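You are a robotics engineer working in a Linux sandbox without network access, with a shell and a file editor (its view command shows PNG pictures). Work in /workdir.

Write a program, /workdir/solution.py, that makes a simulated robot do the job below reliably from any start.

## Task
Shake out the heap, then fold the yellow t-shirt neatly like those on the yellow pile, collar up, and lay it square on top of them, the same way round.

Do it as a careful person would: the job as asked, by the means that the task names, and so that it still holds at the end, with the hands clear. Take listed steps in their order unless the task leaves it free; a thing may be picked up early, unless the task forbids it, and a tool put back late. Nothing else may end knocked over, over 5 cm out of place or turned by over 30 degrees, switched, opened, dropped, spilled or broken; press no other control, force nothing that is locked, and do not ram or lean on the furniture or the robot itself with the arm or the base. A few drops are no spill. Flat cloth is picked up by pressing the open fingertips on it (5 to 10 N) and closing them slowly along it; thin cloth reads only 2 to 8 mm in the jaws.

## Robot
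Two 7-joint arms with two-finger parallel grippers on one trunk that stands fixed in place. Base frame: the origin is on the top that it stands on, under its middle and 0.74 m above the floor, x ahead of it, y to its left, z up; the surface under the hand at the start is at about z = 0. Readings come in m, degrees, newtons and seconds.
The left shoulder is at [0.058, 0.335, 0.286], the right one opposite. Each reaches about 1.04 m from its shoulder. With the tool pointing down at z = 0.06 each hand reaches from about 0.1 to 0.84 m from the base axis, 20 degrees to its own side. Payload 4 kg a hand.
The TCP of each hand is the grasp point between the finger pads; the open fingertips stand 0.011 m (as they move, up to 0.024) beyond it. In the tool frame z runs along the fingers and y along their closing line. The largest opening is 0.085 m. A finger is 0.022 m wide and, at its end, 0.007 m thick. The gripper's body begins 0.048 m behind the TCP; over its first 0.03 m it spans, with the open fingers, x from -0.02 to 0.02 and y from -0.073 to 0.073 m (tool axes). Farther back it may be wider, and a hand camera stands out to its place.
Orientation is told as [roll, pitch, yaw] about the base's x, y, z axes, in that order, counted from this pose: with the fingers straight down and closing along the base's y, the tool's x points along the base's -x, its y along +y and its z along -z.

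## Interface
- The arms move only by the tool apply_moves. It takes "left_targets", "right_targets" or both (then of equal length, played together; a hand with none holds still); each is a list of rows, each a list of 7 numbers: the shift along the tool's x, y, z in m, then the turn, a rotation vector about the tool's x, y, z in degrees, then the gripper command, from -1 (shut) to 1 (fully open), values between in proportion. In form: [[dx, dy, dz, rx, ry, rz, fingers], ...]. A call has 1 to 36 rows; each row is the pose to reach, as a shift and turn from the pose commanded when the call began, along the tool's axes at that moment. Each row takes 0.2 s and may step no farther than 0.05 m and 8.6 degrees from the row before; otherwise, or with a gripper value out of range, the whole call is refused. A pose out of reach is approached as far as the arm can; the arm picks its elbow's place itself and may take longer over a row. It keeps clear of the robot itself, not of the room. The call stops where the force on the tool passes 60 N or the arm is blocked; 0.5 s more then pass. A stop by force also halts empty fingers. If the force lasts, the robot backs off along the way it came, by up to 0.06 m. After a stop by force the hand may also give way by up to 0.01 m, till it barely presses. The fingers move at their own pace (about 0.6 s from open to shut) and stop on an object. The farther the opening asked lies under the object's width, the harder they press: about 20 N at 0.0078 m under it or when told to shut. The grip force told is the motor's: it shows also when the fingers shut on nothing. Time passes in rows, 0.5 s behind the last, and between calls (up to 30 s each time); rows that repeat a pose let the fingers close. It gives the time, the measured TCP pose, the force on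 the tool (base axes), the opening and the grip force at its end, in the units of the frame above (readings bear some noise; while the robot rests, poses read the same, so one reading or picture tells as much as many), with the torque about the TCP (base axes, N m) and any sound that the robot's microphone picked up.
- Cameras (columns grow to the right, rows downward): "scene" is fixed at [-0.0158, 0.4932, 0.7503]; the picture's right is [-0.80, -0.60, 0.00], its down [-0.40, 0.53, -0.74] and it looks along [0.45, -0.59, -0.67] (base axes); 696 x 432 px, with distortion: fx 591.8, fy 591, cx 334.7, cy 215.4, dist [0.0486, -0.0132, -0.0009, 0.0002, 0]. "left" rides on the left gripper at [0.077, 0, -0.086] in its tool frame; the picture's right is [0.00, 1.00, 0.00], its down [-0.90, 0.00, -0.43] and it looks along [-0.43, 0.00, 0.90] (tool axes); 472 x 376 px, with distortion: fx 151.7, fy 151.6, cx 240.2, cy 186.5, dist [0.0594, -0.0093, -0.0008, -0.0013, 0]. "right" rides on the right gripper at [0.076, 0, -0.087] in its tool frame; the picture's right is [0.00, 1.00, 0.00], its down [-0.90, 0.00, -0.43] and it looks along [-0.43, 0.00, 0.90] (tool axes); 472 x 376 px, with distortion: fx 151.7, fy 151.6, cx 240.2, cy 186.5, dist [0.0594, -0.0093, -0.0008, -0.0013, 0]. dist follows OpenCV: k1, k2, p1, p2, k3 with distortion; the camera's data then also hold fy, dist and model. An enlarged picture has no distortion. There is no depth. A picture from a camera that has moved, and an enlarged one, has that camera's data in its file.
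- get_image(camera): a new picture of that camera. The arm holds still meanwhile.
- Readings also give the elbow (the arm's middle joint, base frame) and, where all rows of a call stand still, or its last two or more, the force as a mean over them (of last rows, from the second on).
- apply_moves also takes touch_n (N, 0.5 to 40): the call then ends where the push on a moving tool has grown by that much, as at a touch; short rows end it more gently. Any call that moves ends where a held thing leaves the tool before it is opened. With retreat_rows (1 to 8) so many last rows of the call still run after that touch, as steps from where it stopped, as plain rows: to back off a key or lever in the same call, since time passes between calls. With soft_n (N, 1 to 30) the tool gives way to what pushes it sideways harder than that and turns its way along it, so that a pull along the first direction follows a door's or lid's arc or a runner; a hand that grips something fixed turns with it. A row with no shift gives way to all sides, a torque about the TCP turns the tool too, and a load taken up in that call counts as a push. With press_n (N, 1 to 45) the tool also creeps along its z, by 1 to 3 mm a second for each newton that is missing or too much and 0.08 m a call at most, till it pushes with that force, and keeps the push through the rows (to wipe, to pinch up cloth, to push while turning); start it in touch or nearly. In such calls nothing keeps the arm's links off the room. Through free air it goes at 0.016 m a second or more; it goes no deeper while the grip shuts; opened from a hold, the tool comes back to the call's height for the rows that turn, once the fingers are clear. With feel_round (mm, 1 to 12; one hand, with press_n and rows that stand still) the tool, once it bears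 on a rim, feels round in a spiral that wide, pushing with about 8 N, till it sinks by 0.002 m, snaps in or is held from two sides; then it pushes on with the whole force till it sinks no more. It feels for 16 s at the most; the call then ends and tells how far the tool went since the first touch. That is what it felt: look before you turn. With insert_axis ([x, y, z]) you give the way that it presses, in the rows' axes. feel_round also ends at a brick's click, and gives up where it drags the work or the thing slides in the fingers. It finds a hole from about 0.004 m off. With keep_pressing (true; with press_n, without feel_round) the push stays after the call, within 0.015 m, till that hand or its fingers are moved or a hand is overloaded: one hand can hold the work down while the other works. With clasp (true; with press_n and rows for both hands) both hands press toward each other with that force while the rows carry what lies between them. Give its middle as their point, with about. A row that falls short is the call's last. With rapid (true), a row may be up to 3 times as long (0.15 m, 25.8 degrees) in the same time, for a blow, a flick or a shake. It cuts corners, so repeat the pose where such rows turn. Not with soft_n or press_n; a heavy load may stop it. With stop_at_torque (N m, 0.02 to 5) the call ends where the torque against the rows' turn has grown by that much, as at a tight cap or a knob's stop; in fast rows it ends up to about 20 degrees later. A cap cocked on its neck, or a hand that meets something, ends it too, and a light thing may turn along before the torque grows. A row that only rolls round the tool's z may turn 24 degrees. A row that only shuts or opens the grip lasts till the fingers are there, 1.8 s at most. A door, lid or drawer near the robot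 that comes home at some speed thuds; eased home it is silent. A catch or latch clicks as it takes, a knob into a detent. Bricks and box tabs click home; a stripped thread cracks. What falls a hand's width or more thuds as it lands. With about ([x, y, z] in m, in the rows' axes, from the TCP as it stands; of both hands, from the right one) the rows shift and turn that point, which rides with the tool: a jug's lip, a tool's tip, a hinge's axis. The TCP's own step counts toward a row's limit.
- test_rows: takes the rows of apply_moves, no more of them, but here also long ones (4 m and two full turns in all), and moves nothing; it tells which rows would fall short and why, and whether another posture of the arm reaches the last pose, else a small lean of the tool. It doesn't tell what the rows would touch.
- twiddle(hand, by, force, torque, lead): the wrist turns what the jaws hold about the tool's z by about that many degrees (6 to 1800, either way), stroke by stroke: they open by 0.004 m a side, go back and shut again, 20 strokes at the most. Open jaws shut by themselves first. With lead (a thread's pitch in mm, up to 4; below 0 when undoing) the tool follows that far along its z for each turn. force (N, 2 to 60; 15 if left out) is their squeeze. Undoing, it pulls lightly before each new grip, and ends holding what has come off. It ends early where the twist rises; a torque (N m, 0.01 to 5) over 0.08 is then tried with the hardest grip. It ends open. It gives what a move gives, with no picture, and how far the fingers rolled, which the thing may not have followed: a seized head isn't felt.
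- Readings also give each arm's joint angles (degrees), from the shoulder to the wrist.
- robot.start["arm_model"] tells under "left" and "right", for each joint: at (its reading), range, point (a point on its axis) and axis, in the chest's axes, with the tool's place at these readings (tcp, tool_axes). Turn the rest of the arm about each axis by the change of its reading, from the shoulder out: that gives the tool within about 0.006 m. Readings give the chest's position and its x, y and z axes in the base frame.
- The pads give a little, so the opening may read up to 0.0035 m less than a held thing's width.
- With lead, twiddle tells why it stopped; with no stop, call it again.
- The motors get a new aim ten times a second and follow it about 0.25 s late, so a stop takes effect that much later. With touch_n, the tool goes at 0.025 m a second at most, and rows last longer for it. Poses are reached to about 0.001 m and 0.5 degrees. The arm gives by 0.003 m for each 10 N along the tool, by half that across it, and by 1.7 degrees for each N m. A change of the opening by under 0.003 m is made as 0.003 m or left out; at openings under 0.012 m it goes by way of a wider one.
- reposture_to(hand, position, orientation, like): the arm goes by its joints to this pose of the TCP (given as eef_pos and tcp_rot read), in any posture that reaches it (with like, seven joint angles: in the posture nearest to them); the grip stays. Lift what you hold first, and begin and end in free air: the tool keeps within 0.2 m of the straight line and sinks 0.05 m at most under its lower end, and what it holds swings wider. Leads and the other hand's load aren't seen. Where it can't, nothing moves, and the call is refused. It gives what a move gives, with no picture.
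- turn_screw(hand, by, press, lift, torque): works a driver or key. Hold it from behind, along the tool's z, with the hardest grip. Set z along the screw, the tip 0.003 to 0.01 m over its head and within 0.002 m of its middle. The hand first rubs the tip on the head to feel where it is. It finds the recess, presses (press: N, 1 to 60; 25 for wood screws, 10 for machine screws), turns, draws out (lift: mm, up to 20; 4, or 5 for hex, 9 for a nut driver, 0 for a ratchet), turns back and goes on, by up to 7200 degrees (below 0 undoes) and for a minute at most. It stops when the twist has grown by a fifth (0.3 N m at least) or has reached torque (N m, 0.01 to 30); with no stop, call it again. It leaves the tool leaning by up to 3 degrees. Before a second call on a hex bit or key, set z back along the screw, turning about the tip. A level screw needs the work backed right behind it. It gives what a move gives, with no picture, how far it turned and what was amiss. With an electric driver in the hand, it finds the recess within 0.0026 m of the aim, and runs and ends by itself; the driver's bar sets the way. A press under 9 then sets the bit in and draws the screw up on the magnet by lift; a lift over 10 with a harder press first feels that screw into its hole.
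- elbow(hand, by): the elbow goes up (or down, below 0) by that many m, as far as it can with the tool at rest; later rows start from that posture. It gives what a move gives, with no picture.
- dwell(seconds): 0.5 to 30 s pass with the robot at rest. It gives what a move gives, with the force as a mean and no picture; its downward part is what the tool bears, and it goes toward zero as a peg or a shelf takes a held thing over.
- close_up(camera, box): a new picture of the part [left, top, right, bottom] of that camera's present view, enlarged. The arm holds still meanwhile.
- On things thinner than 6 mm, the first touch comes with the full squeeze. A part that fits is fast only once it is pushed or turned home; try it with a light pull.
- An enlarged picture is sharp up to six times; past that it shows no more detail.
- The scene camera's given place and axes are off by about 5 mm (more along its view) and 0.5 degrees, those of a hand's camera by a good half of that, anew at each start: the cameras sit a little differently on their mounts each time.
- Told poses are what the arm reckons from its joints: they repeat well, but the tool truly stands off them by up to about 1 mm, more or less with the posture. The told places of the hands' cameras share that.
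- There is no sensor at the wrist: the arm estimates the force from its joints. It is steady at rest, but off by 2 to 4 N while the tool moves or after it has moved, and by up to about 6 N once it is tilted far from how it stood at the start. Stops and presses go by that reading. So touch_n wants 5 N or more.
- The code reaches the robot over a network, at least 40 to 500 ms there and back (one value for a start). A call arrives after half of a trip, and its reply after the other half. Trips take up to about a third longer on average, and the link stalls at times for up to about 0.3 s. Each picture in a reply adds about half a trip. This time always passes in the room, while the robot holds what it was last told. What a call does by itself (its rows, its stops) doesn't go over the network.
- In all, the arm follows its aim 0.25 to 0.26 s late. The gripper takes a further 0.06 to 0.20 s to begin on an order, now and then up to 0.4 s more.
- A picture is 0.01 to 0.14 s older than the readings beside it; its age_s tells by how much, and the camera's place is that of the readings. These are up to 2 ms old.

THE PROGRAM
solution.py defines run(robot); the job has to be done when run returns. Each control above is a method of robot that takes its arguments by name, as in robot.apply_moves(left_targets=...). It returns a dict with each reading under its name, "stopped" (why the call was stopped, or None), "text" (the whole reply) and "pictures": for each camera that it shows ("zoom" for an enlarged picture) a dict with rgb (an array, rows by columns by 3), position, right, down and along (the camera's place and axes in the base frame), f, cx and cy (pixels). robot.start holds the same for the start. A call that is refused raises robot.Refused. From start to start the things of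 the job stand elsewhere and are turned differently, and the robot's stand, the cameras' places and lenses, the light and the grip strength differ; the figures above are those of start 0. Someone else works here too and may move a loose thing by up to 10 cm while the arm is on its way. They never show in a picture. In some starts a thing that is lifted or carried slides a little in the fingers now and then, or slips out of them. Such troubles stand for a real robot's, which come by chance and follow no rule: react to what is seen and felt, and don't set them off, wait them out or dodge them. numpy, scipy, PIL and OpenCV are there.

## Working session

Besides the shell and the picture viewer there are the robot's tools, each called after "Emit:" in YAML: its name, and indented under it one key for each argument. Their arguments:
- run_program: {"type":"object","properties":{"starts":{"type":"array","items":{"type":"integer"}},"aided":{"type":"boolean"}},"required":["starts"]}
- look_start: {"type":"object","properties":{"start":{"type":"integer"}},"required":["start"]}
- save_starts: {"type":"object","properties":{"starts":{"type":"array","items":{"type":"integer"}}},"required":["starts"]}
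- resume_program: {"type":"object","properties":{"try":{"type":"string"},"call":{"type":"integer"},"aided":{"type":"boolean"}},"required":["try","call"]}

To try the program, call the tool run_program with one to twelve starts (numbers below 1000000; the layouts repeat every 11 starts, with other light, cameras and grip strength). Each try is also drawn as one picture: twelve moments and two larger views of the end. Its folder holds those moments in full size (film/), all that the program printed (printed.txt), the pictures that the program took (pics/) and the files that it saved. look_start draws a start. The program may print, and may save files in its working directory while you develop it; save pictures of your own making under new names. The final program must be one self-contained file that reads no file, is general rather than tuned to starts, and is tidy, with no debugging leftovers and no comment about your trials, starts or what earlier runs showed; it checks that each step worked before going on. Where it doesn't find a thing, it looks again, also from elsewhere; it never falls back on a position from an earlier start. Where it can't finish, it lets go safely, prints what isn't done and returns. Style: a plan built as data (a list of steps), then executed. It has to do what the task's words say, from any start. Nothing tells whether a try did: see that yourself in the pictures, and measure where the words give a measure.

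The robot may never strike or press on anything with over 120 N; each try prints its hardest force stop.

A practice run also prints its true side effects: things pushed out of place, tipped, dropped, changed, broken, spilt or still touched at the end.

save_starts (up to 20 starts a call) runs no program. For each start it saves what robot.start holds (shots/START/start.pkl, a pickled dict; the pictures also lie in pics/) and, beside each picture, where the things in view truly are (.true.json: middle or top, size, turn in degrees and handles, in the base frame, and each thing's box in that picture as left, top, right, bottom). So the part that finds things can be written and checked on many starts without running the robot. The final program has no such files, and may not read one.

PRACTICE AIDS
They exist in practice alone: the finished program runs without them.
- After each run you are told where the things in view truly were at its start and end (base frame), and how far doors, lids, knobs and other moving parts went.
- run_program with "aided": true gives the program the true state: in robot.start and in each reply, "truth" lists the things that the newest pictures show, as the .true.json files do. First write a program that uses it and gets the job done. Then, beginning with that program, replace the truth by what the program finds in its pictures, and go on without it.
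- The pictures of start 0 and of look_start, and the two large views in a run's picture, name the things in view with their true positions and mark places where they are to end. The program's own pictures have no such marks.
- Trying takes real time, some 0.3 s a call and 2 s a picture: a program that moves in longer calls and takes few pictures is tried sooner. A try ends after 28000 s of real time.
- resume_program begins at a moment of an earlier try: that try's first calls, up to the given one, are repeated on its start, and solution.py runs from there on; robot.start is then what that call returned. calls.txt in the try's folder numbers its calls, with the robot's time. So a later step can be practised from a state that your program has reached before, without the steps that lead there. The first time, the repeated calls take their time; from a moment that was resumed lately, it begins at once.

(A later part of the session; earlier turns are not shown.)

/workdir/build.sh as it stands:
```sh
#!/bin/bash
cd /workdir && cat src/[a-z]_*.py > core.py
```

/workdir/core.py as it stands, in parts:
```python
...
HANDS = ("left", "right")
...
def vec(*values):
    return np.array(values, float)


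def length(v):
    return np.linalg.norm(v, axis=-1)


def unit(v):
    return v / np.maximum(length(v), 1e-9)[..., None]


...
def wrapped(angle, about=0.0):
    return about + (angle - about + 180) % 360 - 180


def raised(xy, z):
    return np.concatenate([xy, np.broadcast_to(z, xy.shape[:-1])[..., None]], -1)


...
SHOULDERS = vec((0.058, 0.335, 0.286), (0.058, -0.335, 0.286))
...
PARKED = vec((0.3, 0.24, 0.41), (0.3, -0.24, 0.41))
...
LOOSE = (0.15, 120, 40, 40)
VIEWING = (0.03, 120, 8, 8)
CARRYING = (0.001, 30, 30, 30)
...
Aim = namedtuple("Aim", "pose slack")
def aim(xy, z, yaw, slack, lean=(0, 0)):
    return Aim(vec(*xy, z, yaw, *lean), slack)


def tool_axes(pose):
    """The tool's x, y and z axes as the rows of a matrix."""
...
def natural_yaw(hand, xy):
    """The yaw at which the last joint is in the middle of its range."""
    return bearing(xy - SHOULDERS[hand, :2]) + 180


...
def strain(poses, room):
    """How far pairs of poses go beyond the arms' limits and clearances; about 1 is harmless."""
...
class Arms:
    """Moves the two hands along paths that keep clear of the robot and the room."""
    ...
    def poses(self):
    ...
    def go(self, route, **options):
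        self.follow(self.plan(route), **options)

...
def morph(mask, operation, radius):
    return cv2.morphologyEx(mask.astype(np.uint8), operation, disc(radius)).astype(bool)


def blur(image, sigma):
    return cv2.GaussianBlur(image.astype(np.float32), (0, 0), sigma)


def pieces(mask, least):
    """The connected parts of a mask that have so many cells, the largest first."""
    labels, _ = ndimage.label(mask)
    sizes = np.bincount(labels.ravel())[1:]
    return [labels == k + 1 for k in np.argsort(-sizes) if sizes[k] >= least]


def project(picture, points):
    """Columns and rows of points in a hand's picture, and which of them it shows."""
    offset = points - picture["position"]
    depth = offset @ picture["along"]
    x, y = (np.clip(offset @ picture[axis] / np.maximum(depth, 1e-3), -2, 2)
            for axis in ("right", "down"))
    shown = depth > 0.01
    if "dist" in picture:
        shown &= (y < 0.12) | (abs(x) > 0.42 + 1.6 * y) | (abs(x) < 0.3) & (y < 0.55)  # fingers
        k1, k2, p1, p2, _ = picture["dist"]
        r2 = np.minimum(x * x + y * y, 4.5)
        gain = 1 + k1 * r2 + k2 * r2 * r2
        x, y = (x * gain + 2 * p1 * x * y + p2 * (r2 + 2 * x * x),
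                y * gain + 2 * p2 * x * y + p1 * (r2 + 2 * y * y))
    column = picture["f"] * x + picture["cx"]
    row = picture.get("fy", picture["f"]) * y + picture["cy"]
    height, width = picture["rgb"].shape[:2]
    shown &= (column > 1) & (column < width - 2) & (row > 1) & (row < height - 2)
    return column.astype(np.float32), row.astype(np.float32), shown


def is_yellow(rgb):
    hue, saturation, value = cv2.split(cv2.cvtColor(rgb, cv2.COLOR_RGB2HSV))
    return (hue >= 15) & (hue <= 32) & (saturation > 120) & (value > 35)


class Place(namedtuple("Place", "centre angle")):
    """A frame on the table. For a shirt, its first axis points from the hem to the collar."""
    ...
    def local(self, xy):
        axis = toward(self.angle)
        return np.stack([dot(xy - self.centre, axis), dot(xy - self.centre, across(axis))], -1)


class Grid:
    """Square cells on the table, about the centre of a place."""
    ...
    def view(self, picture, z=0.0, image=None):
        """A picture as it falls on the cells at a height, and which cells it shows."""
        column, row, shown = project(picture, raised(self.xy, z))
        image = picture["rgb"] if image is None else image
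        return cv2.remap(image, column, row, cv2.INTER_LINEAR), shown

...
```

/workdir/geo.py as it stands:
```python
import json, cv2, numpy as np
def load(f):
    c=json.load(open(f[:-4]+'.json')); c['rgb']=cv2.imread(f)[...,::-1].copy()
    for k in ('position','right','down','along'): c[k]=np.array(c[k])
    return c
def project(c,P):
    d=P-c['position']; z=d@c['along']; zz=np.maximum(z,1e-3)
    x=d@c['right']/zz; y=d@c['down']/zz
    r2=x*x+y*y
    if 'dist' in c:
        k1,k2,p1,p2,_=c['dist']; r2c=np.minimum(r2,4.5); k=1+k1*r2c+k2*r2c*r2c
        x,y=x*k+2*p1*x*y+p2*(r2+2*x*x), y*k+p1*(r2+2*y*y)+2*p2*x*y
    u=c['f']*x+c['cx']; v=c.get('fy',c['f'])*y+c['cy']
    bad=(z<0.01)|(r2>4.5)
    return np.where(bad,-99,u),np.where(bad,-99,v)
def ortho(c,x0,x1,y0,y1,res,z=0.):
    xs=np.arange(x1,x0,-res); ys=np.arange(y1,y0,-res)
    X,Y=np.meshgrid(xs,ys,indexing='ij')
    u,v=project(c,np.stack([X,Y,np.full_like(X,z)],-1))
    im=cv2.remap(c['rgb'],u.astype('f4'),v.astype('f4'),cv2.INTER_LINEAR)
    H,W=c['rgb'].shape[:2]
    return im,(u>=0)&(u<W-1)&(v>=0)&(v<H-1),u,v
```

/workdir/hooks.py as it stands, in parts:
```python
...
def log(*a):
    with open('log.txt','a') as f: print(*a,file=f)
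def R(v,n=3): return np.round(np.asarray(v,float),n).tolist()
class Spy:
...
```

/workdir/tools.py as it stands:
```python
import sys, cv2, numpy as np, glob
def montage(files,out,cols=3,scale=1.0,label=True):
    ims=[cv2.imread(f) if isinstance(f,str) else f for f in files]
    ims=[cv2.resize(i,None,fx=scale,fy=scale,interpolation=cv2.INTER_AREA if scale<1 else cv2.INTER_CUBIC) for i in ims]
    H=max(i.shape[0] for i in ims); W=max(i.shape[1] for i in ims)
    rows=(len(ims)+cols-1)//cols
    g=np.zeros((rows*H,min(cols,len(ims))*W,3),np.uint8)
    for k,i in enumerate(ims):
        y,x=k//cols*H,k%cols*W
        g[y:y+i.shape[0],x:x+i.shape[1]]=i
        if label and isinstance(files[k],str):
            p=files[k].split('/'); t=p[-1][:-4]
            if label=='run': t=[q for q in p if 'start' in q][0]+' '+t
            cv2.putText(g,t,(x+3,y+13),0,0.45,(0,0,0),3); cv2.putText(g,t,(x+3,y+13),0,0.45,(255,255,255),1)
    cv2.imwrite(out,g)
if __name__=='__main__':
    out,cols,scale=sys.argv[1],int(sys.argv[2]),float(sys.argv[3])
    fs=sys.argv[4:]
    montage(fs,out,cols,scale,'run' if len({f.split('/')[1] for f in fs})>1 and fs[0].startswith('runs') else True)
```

View /workdir/tmp/m.png

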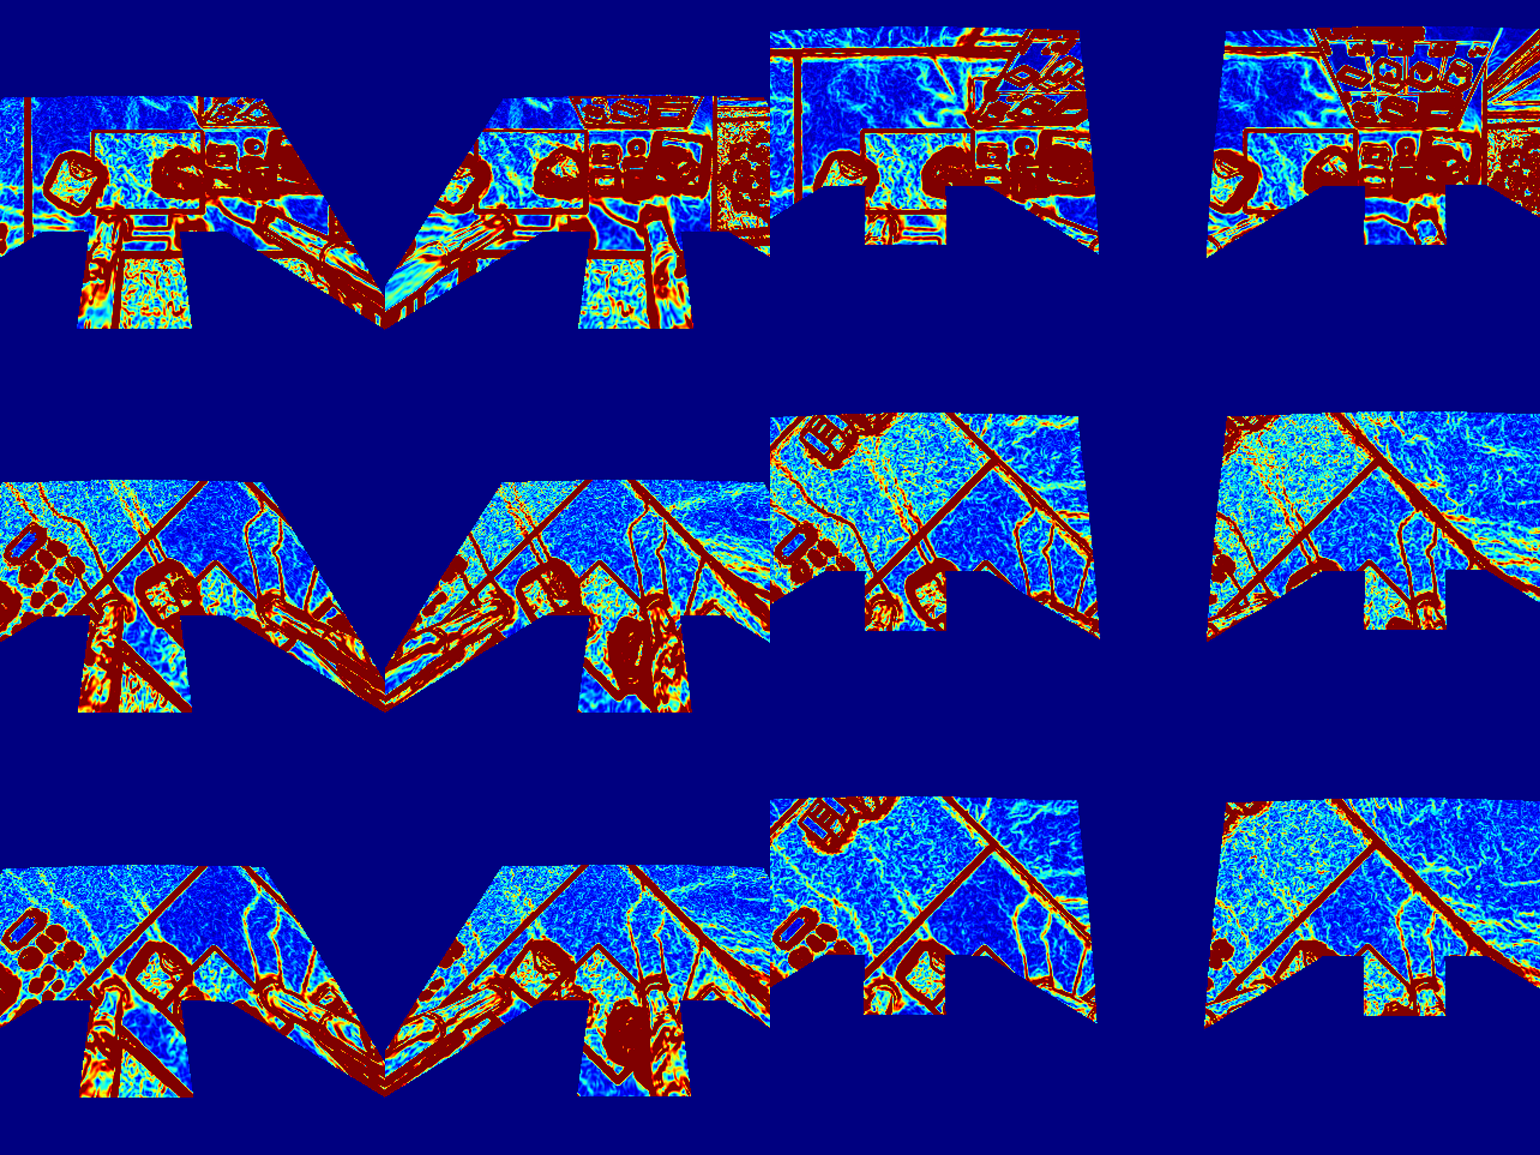

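```bash
cd /workdir && cat > t_map.py <<'E'
import sys,glob,cv2,numpy as np,warnings,time
warnings.simplefilter('ignore')
from core import *
from geo import load
from tools import montage
g=Grid(Place(vec(0.2,0),0.),0.8,0.005)
def show(a): return np.ascontiguousarray(a[::-1,::-1])
outs=[]
for k in map(int,sys.argv[1:]):
    cs=[load(f) for f in sorted(glob.glob(f'runs/015_start{k}/pics/*.png')) if '/000' not in f]
    E,Lg,Y,C=[],[],[],[]
    for c in cs:
        L=blur(np.log(c['rgb']+25.),1.1)
        gr=np.sqrt((cv2.Sobel(L,-1,1,0)**2+cv2.Sobel(L,-1,0,1)**2).mean(-1))/8
        im,ok=g.view(c,0,np.dstack([gr,L.mean(-1)])); ok&=length(g.xy-c['position'][:2])<1.5*c['position'][2]
        E.append(np.where(ok,im[...,0],np.nan)); Lg.append(im[...,1])
        rgb,_=g.view(c,0.02); Y.append(np.where(ok,is_yellow(rgb),np.nan)); C.append(np.where(ok[...,None],g.view(c)[0],np.nan))
    E=np.array(E); Lg=np.array(Lg)
    edge=np.nanmedian(E,0); yel=np.nanmean(Y,0)>0.5
    plain=(edge<0.014)&~yel
    plain=morph(plain,cv2.MORPH_OPEN,3)
    bp=[]
    for e,l in zip(E,Lg):
        m=(plain&(e<0.03)).astype('f4'); f=lambda s:blur(l*m,s)/(blur(m,s)+1e-6)
        bp.append(np.clip((f(1.5)-f(5))*m,-0.02,0.02))
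    bp=np.array(bp); A,B=bp[0::2],bp[1::2]; both=(A!=0)&(B!=0)
    ab,aa,bb=(A*B).sum(0),(A*A*both).sum(0),(B*B*both).sum(0)
    im=np.nan_to_num(np.nanmedian(C,0)).astype('u1')[...,::-1].copy()
    vis=im.copy(); txt=[]
    for p in pieces(plain,100):
        r=ab[p].sum()/np.sqrt(aa[p].sum()*bb[p].sum()+1e-12)
        vis[p]=(0,200,0) if r>0.3 else (0,0,200)
        i,j=np.unravel_index(np.argmax(ndimage.distance_transform_edt(p)),p.shape); txt.append((f'{r:.2f}',(320-j-14,320-i)))
    vis=show(vis)
    for t,xy in txt: cv2.putText(vis,t,tuple(map(int,xy)),0,0.35,(255,255,255),1)
    outs+=[vis]
montage(outs,'tmp/m.png',5,1.05)
E
python3 t_map.py 11 12 13 14 15 17 20 24 10
```

```text
(no output)
```

View /workdir/tmp/m.png

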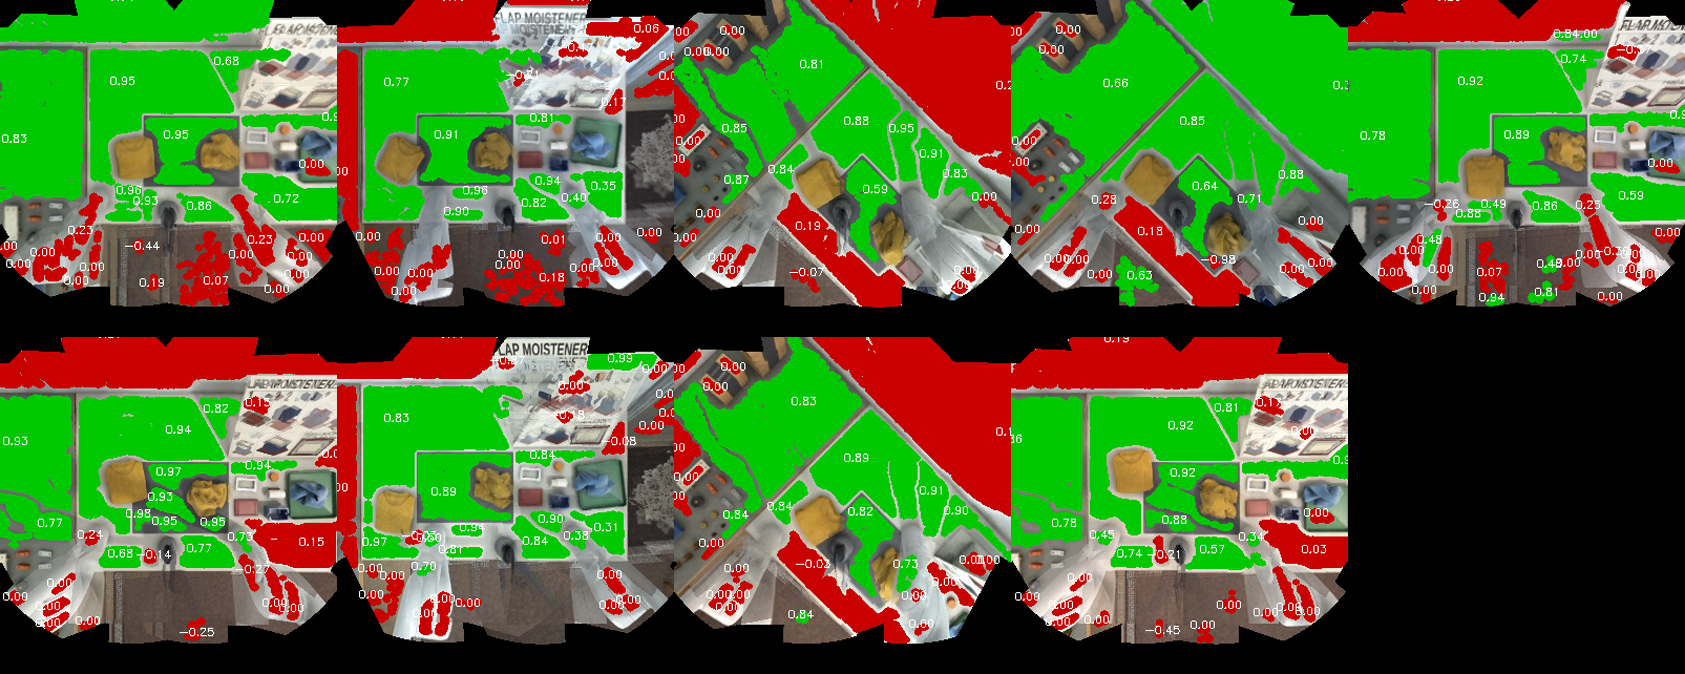

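```bash
cd /workdir && cat > src/d_room.py <<'E'

# ---------------------------------------------------------------- the room

MAP = Grid(Place(vec(0.2, 0), 0.0), 0.8, 0.005)


def median_of_seen(values, seen):
    return np.ma.median(np.ma.array(values, mask=~np.array(seen)), axis=0)


def brightness(picture):
    return blur(np.log(picture["rgb"] + 25.0), 1.1)


def yellow_things(pictures):
    """Masks of the yellow things on the map, as most pictures see them."""
    views = [MAP.view(picture, 0.025) for picture in pictures]
    votes = sum(is_yellow(rgb) & seen for rgb, seen in views)
    count = sum(seen.astype(int) for _, seen in views)
    return pieces(morph(votes > 0.4 * np.maximum(count, 1), cv2.MORPH_OPEN, 2), 300)


def plain_surfaces(pictures):
    """Masks of the bare table and of bare surfaces that are no table, such as walls.

    The pictures come in pairs taken at once. Only on the table does their faint shading agree.
    """
    edges, shades, seen = [], [], []
    for picture in pictures:
        light = brightness(picture)
        edge = np.sqrt((cv2.Sobel(light, -1, 1, 0) ** 2 + cv2.Sobel(light, -1, 0, 1) ** 2).mean(-1))
        layers, shown = MAP.view(picture, 0.0, np.dstack([edge / 8, light.mean(-1)]))
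        edges.append(layers[..., 0])
        shades.append(layers[..., 1])
        seen.append(shown & (length(MAP.xy - picture["position"][:2]) < 0.75))
    plain = morph(median_of_seen(edges, seen).filled(1) < 0.014, cv2.MORPH_OPEN, 3)
    inner = morph(plain, cv2.MORPH_ERODE, 3)
    shading = []
    for edge, shade, shown in zip(edges, shades, seen):
        weight = inner & shown & (edge < 0.03)
        fine, coarse = (blur(shade * weight, s) / (blur(weight, s) + 1e-6) for s in (1.5, 5))
        shading.append(np.clip(fine - coarse, -0.01, 0.01) * weight)
    a, b = np.array(shading[0::2]), np.array(shading[1::2])
    table, other = np.zeros_like(plain), np.zeros_like(plain)
    for piece in pieces(plain, 100):
        p, q = a[:, piece], b[:, piece]
        agreement = (p * q).sum() / np.sqrt((p * p * (q != 0)).sum() * (q * q * (p != 0)).sum() + 1e-12)
        target = table if agreement > 0.45 else other
        target |= piece
    return table, other

E
./build.sh
cat > solution.py <<'E'
import sys; sys.path.insert(0,'/workdir')
from core import *
from hooks import *
def viewpoint(a,target,distance):
    best=None
    for h in (0,1):
        out=unit(target-SHOULDERS[h,:2])
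        for tilt in (0,-12,12,24,36):
            for turn in (0,-90,90):
                pose=vec(0,0,0,natural_yaw(h,target)+turn,*(out*tilt)); ax=tool_axes(pose)
                pose[3]=wrapped(pose[3],180+turn)
                pose[:3]=raised(target,0)-ax[2]*(distance-0.11)-ax[0]*0.05
                both=np.c_[PARKED,[180,180],np.zeros((2,2))]; both[h]=pose; both[1-h,1]*=1.3
                c=(strain(both,None)**2).sum()+(tilt/15)**2
                if best is None or c<best[0]: best=(c,h,both)
    return best
def run(robot):
    a=Arms(Spy(robot))
    now=a.poses(); side=np.sign(now[:,3]-180); pics=[]
    a.go([{h:aim(now[h,:2],max(now[h,2],0.34),now[h,3],CARRYING) for h in (0,1)}])
    for x,y,yaw,lean in ((0.3,0.24,120,0),(0.3,0.24,50,0),(0.3,0.26,0,26),(0.3,0.17,0,26),(0.23,0.215,0,26)):
        a.go([{h:aim(vec(x,y*(1-2*h)),0.43,180+side[h]*yaw,(0.01,10,8,8),(lean,0)) for h in (0,1)}])
        pics+=[a.picture(h) for h in (0,1)]
    for m in yellow_things(pics)[:2]:
        c=MAP.xy[m].mean(0); cost,h,both=viewpoint(a,c,0.42); log('thing',R(c),m.sum(),round(cost,1),h,R(both[h],2))
        a.go([{h:Aim(both[h],VIEWING),1-h:Aim(both[1-h],LOOSE)}])
        p=a.picture(h); u,v,_=project(p,raised(c+vec((1,1),(1,-1),(-1,1),(-1,-1))*0.15,0.03))
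        a.robot.close_up(camera=HANDS[h],box=[int(max(0,u.min())),int(max(0,v.min())),int(min(472,u.max())),int(min(376,v.max()))])
E
```

```text
(no output)
```

Emit:
run_program:
  starts: [22,23,35,25,27,29,31]

```text
start 22: the program ran to its end; ended at 22 s after 22 calls; force stops 0; side effects: none; picture: runs/016_start22/film.png
truly, at the start (base frame, m): yellow t-shirt middle [0.273, -0.249, 0.03], its own corners (two of the hem, then the upper outer ends) [[0.254, -0.194, 0.002], [0.32, -0.184, 0.002], [0.353, -0.245, 0.002], [0.246, -0.274, 0.001]], the middle of its top edge [0.325, -0.247, 0.038], 21% lying open; folded yellow t-shirt middle [0.256, 0.16, 0.03], turned -82.0 degrees; folded yellow t-shirt middle [0.249, 0.167, 0.01], turned -85.0 degrees; steel collar middle [0.348, -0.42, 0.006], turned -94.0 degrees
truly, at the end (base frame, m): yellow t-shirt middle [0.273, -0.249, 0.03], its own corners (two of the hem, then the upper outer ends) [[0.254, -0.194, 0.002], [0.32, -0.184, 0.002], [0.353, -0.245, 0.002], [0.246, -0.274, 0.001]], the middle of its top edge [0.325, -0.247, 0.038], 21% lying open; moistener foot middle [0.238, -0.42, 0.008], turned -90.0 degrees; steel collar middle [0.348, -0.42, 0.006], turned -94.0 degrees; blue well middle [0.223, -0.55, 0.026], turned -87.0 degrees; white roller middle [0.307, -0.55, 0.022], turned 1.0 degrees; folded yellow t-shirt middle [0.256, 0.16, 0.03], turned -82.0 degrees; roller chock middle [0.308, -0.55, 0.006], turned -90.0 degrees

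start 23: the program ran to its end; ended at 19 s after 22 calls; force stops 0; side effects: none; picture: runs/016_start23/film.png
truly, at the start (base frame, m): yellow t-shirt middle [0.273, 0.051, 0.03], its own corners (two of the hem, then the upper outer ends) [[0.254, 0.106, 0.002], [0.32, 0.116, 0.002], [0.353, 0.055, 0.002], [0.246, 0.026, 0.001]], the middle of its top edge [0.325, 0.053, 0.038], 21% lying open; folded yellow t-shirt middle [0.244, 0.489, 0.03], turned -119.0 degrees; steel collar middle [0.348, -0.12, 0.006], turned -94.0 degrees; folded yellow t-shirt middle [0.236, 0.497, 0.01], turned -122.0 degrees; moistener leaflet middle [0.572, -0.245, 0.133], turned -90.0 degrees; moistener foot middle [0.238, -0.12, 0.008], turned -90.0 degrees; felt wick middle [0.383, -0.25, 0.009], turned -90.0 degrees; white roller middle [0.306, -0.25, 0.022], turned 1.0 degrees
truly, at the end (base frame, m): yellow t-shirt middle [0.273, 0.051, 0.03], its own corners (two of the hem, then the upper outer ends) [[0.254, 0.106, 0.002], [0.32, 0.116, 0.002], [0.353, 0.055, 0.002], [0.246, 0.026, 0.001]], the middle of its top edge [0.325, 0.053, 0.038], 21% lying open; moistener foot middle [0.238, -0.12, 0.008], turned -90.0 degrees; steel collar middle [0.348, -0.12, 0.006], turned -94.0 degrees; white roller middle [0.306, -0.25, 0.022], turned 1.0 degrees; blue cloth middle [0.309, -0.412, 0.027], its own corners [[0.264, -0.399, 0.005], [0.306, -0.516, 0.006], [0.268, -0.431, 0.049], [0.284, -0.315, 0.014]], 22% lying open; blue well middle [0.223, -0.25, 0.026], turned -87.0 degrees; roller chock middle [0.308, -0.25, 0.006], turned -90.0 degrees; felt wick middle [0.383, -0.25, 0.009], turned -90.0 degrees; moistener leaflet middle [0.572, -0.245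, 0.133], turned -90.0 degrees; green tray middle [0.322, -0.432, 0.011], turned -98.0 degrees

start 35: the program ran to its end; ended at 22 s after 22 calls; force stops 0; side effects: none; picture: runs/016_start35/film.png
truly, at the start (base frame, m): yellow t-shirt middle [-0.108, -0.232, 0.035], its own corners (two of the hem, then the upper outer ends) [[-0.156, -0.31, 0.015], [-0.088, -0.26, 0.002], [-0.008, -0.234, 0.001], [-0.2, -0.197, 0.004]], the middle of its top edge [-0.077, -0.143, 0.004], 22% lying open
truly, at the end (base frame, m): yellow t-shirt middle [-0.108, -0.232, 0.035], its own corners (two of the hem, then the upper outer ends) [[-0.156, -0.31, 0.015], [-0.088, -0.26, 0.002], [-0.008, -0.234, 0.001], [-0.2, -0.197, 0.004]], the middle of its top edge [-0.077, -0.143, 0.004], 22% lying open; steel collar middle [-0.192, -0.402, 0.006], turned -139.0 degrees; moistener foot middle [-0.27, -0.324, 0.008], turned -135.0 degrees

start 25: the program ran to its end; ended at 28 s after 22 calls; force stops 0; side effects: none; picture: runs/016_start25/film.png
truly, at the start (base frame, m): yellow t-shirt middle [-0.097, -0.229, 0.03], its own corners (two of the hem, then the upper outer ends) [[-0.124, -0.281, 0.002], [-0.177, -0.242, 0.002], [-0.156, -0.176, 0.002], [-0.061, -0.231, 0.001]], the middle of its top edge [-0.135, -0.194, 0.038], 20% lying open
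truly, at the end (base frame, m): yellow t-shirt middle [-0.097, -0.229, 0.03], its own corners (two of the hem, then the upper outer ends) [[-0.124, -0.281, 0.002], [-0.177, -0.242, 0.002], [-0.156, -0.176, 0.002], [-0.061, -0.231, 0.001]], the middle of its top edge [-0.135, -0.194, 0.038], 20% lying open; steel collar middle [-0.192, -0.402, 0.006], turned -139.0 degrees; moistener foot middle [-0.27, -0.324, 0.008], turned -135.0 degrees

start 27: the program ran to its end; ended at 19 s after 22 calls; force stops 0; side effects: none; picture: runs/016_start27/film.png
truly, at the start (base frame, m): yellow t-shirt middle [0.278, -0.239, 0.035], its own corners (two of the hem, then the upper outer ends) [[0.257, -0.15, 0.015], [0.244, -0.234, 0.002], [0.206, -0.309, 0.001], [0.368, -0.2, 0.004]], the middle of its top edge [0.319, -0.325, 0.004], 22% lying open; steel collar middle [0.348, -0.42, 0.006], turned -94.0 degrees; folded yellow t-shirt middle [0.232, 0.144, 0.03], turned -112.0 degrees; moistener leaflet middle [0.571, -0.545, 0.133], turned -90.0 degrees; folded yellow t-shirt middle [0.224, 0.15, 0.01], turned -115.0 degrees; moistener foot middle [0.238, -0.42, 0.008], turned -90.0 degrees; felt wick middle [0.383, -0.55, 0.009], turned -90.0 degrees; white roller middle [0.306, -0.55, 0.022], turned 1.0 degrees; roller chock middle [0.308, -0.55, 0.006], turned -90.0 degrees
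truly, at the end (base frame, m): yellow t-shirt middle [0.278, -0.239, 0.035], its own corners (two of the hem, then the upper outer ends) [[0.257, -0.15, 0.015], [0.244, -0.234, 0.002], [0.206, -0.309, 0.001], [0.368, -0.2, 0.004]], the middle of its top edge [0.319, -0.325, 0.004], 22% lying open; moistener foot middle [0.238, -0.42, 0.008], turned -90.0 degrees; steel collar middle [0.348, -0.42, 0.006], turned -94.0 degrees; blue well middle [0.223, -0.55, 0.026], turned -87.0 degrees; white roller middle [0.306, -0.55, 0.022], turned 1.0 degrees; folded yellow t-shirt middle [0.232, 0.144, 0.03], turned -112.0 degrees

start 29: the program ran to its end; ended at 20 s after 22 calls; force stops 0; side effects: none; picture: runs/016_start29/film.png
truly, at the start (base frame, m): yellow t-shirt middle [0.243, -0.181, 0.03], its own corners (two of the hem, then the upper outer ends) [[0.262, -0.237, 0.002], [0.196, -0.246, 0.002], [0.163, -0.185, 0.002], [0.27, -0.156, 0.001]], the middle of its top edge [0.191, -0.183, 0.038], 20% lying open; folded yellow t-shirt middle [0.373, 0.265, 0.03], turned -59.0 degrees; folded yellow t-shirt middle [0.364, 0.265, 0.01], turned -62.0 degrees; steel collar middle [0.298, -0.37, 0.006], turned -94.0 degrees
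truly, at the end (base frame, m): yellow t-shirt middle [0.243, -0.181, 0.03], its own corners (two of the hem, then the upper outer ends) [[0.262, -0.237, 0.002], [0.196, -0.246, 0.002], [0.163, -0.185, 0.002], [0.27, -0.156, 0.001]], the middle of its top edge [0.191, -0.183, 0.038], 20% lying open; moistener foot middle [0.188, -0.37, 0.008], turned -90.0 degrees; steel collar middle [0.298, -0.37, 0.006], turned -94.0 degrees

start 31: the program ran to its end; ended at 18 s after 22 calls; force stops 0; side effects: none; picture: runs/016_start31/film.png
truly, at the start (base frame, m): yellow t-shirt middle [0.288, 0.059, 0.035], its own corners (two of the hem, then the upper outer ends) [[0.309, -0.03, 0.015], [0.322, 0.054, 0.002], [0.36, 0.129, 0.001], [0.198, 0.02, 0.004]], the middle of its top edge [0.247, 0.145, 0.004], 22% lying open; steel collar middle [0.348, -0.12, 0.006], turned -94.0 degrees; moistener foot middle [0.238, -0.12, 0.008], turned -90.0 degrees; folded yellow t-shirt middle [0.176, 0.514, 0.03], turned -96.0 degrees; moistener leaflet middle [0.572, -0.245, 0.133], turned -90.0 degrees; white roller middle [0.306, -0.25, 0.022], turned 1.0 degrees; felt wick middle [0.383, -0.25, 0.009], turned -90.0 degrees; folded yellow t-shirt middle [0.17, 0.519, 0.01], turned -99.0 degrees; roller chock middle [0.308, -0.25, 0.006], turned -90.0 degrees; blue well middle [0.223, -0.25, 0.026], turned -87.0 degrees
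truly, at the end (base frame, m): yellow t-shirt middle [0.288, 0.059, 0.035], its own corners (two of the hem, then the upper outer ends) [[0.309, -0.03, 0.015], [0.322, 0.054, 0.002], [0.36, 0.129, 0.001], [0.198, 0.02, 0.004]], the middle of its top edge [0.247, 0.145, 0.004], 22% lying open; moistener foot middle [0.238, -0.12, 0.008], turned -90.0 degrees; steel collar middle [0.348, -0.12, 0.006], turned -94.0 degrees; white roller middle [0.306, -0.25, 0.022], turned 1.0 degrees; blue cloth middle [0.303, -0.414, 0.029], its own corners [[0.263, -0.399, 0.005], [0.306, -0.514, 0.007], [0.25, -0.428, 0.044], [0.272, -0.324, 0.016]], 20% lying open; blue well middle [0.223, -0.25, 0.026], turned -87.0 degrees; roller chock middle [0.308, -0.25, 0.006], turned -90.0 degrees; felt wick middle [0.383, -0.25, 0.009], turned -90.0 degrees; moistener leaflet middle [0.572, -0.245, 0.133], turned -90.0 degrees; green tray middle [0.296, -0.443, 0.011], turned -83.0 degrees
```

```bash
cd /workdir
grep -h thing runs/016_*/log.txt; python3 tools.py tmp/m.png 5 0.7 runs/016_*/pics/*zoom.png
```

```text
thing [0.257, 0.158] 1228 0.0 0 [0.22, 0.19, 0.31, 138.24, 0.0, -0.0]
thing [0.28, -0.242] 941 0.0 1 [0.23, -0.26, 0.31, 202.66, 0.0, 0.0]
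thing [0.243, 0.482] 1171 0.0 0 [0.2, 0.45, 0.31, 218.43, 0.0, 0.0]
thing [0.278, 0.057] 894 0.0 0 [0.25, 0.1, 0.31, 128.25, 0.0, -0.0]
thing [0.156, 0.144] 1228 0.0 0 [0.13, 0.19, 0.31, 117.18, 0.0, -0.0]
thing [-0.088, -0.205] 635 0.0 1 [-0.05, -0.24, 0.31, 318.25, -0.0, 0.0]
thing [0.232, 0.15] 1220 0.0 0 [0.2, 0.19, 0.31, 133.22, 0.0, -0.0]
thing [0.287, -0.228] 877 0.0 1 [0.24, -0.25, 0.31, 205.07, 0.0, 0.0]
thing [0.371, 0.263] 1234 0.0 0 [0.32, 0.27, 0.31, 166.99, 0.0, -0.0]
thing [0.243, -0.182] 856 0.0 0 [0.23, -0.14, 0.31, 109.66, 0.0, -0.0]
thing [0.174, 0.511] 1247 0.0 0 [0.15, 0.47, 0.31, 236.62, 0.0, 0.0]
thing [0.284, 0.058] 956 0.0 0 [0.25, 0.1, 0.31, 129.13, 0.0, -0.0]
thing [0.14, 0.108] 1273 0.0 0 [0.12, 0.16, 0.31, 109.99, 0.0, -0.0]
thing [-0.097, -0.21] 773 0.0 1 [-0.06, -0.24, 0.31, 321.06, -0.0, 0.0]
```

View /workdir/tmp/m.png

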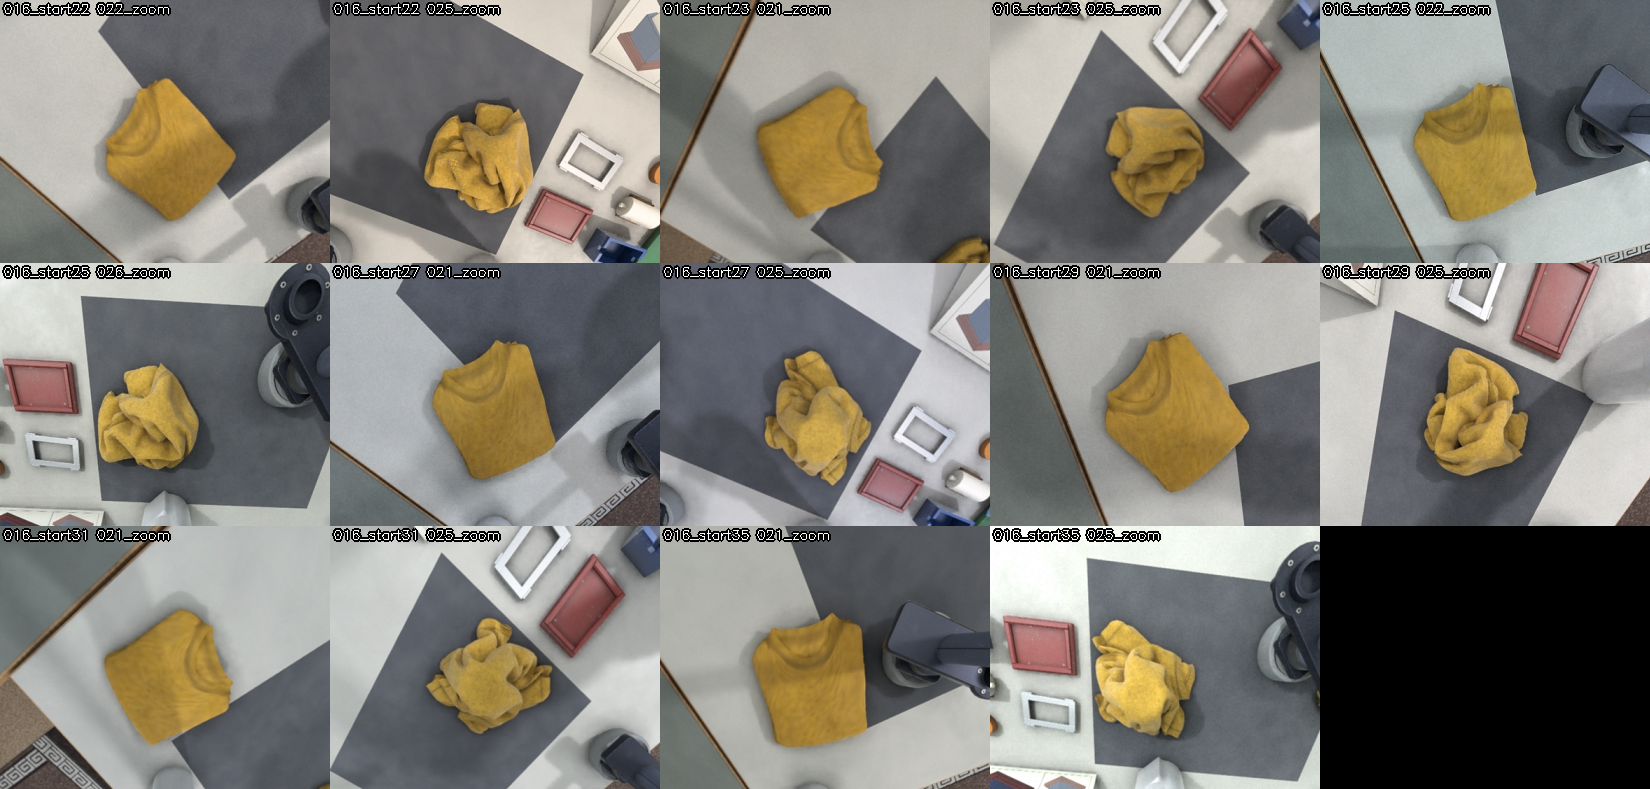

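```bash
cd /workdir && cat >> src/d_room.py <<'E'

def standing_things(pictures):
    """A mask of where three pictures taken near one another agree on something well above the table."""
    details = [blur(light, 0.6) - blur(light, 3) for light in
               (brightness(picture).mean(-1) for picture in pictures)]
    heights = np.arange(-0.03, 0.33, 0.012)
    height, width = details[0].shape
    rays = ground_rays(pictures[0])
    best, found = np.zeros((height, width)), np.zeros((height, width, 3))
    energy = blur(details[0] ** 2, 3)
    for z in heights:
        points = pictures[0]["position"] + rays * (pictures[0]["position"][2] - z)
        match = project(pictures[0], points)[2] & (energy > 0.02 ** 2)
        for picture, detail in zip(pictures[1:], details[1:]):
            column, row, shown = project(picture, points)
            other = cv2.remap(detail, column, row, cv2.INTER_LINEAR)
            likeness = blur(details[0] * other, 3) / np.sqrt(energy * blur(other ** 2, 3) + 1e-9)
            match = np.minimum(match, likeness * shown)
        better = match > best
        best[better], found[better] = match[better], points[better]
    return found[best > 0.85]


def ground_rays(picture):
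    """For each pixel, the step along its line of sight that goes down by one metre."""
    height, width = picture["rgb"].shape[:2]
    pixels = np.stack(np.meshgrid(np.arange(width), np.arange(height)), -1).astype(np.float32)
    lens = vec((picture["f"], 0, picture["cx"]), (0, picture["fy"], picture["cy"]), (0, 0, 1))
    flat = cv2.undistortPoints(pixels.reshape(-1, 1, 2), lens, vec(*picture["dist"]))
    rays = picture["along"] + flat.reshape(height, width, 2) @ vec(picture["right"], picture["down"])
    return rays / np.maximum(-rays[..., 2:], 0.2)

E
./build.sh; cat > t_map.py <<'E'
import sys,glob,cv2,numpy as np,warnings,time
from core import *
from geo import load
from tools import montage
def show(a): return np.ascontiguousarray(a[::-1,::-1])
outs=[]
for k in map(int,sys.argv[1:]):
    cs=[load(f) for f in sorted(glob.glob(f'runs/016_start{k}/pics/*.png')) if '/000' not in f][:10]
    t=time.time(); table,other=plain_surfaces(cs); t1=time.time()
    pts=np.concatenate([standing_things(cs[4+h::2]) for h in (0,1)]); print(t1-t,time.time()-t1,len(pts))
    vis=np.zeros(table.shape+(3,),'u1'); vis[table]=(90,130,90); vis[other]=(60,60,120)
    pts=pts[np.argsort(pts[:,2])]
    ij=np.round((MAP.place.local(pts[:,:2])+MAP.half)/MAP.cell).astype(int); ok=((ij>=0)&(ij<321)).all(1)
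    col=cv2.applyColorMap(np.clip(pts[:,2]/0.3*255,0,255).astype('u1')[:,None],cv2.COLORMAP_JET)[:,0]
    vis[ij[ok,0],ij[ok,1]]=col[ok]
    outs+=[show(vis)]
montage(outs,'tmp/m.png',4,1.3)
E
python3 t_map.py 22 23 35 25 27 29 31
```

```text
0.1758277416229248 0.9050252437591553 69920
0.16508984565734863 0.916285514831543 75492
0.15601229667663574 0.899207353591919 37774
0.1593625545501709 0.97255539894104 39972
0.17833852767944336 1.0961663722991943 68466
0.1780233383178711 1.15279221534729 73754
0.1795949935913086 1.1915125846862793 75360
```

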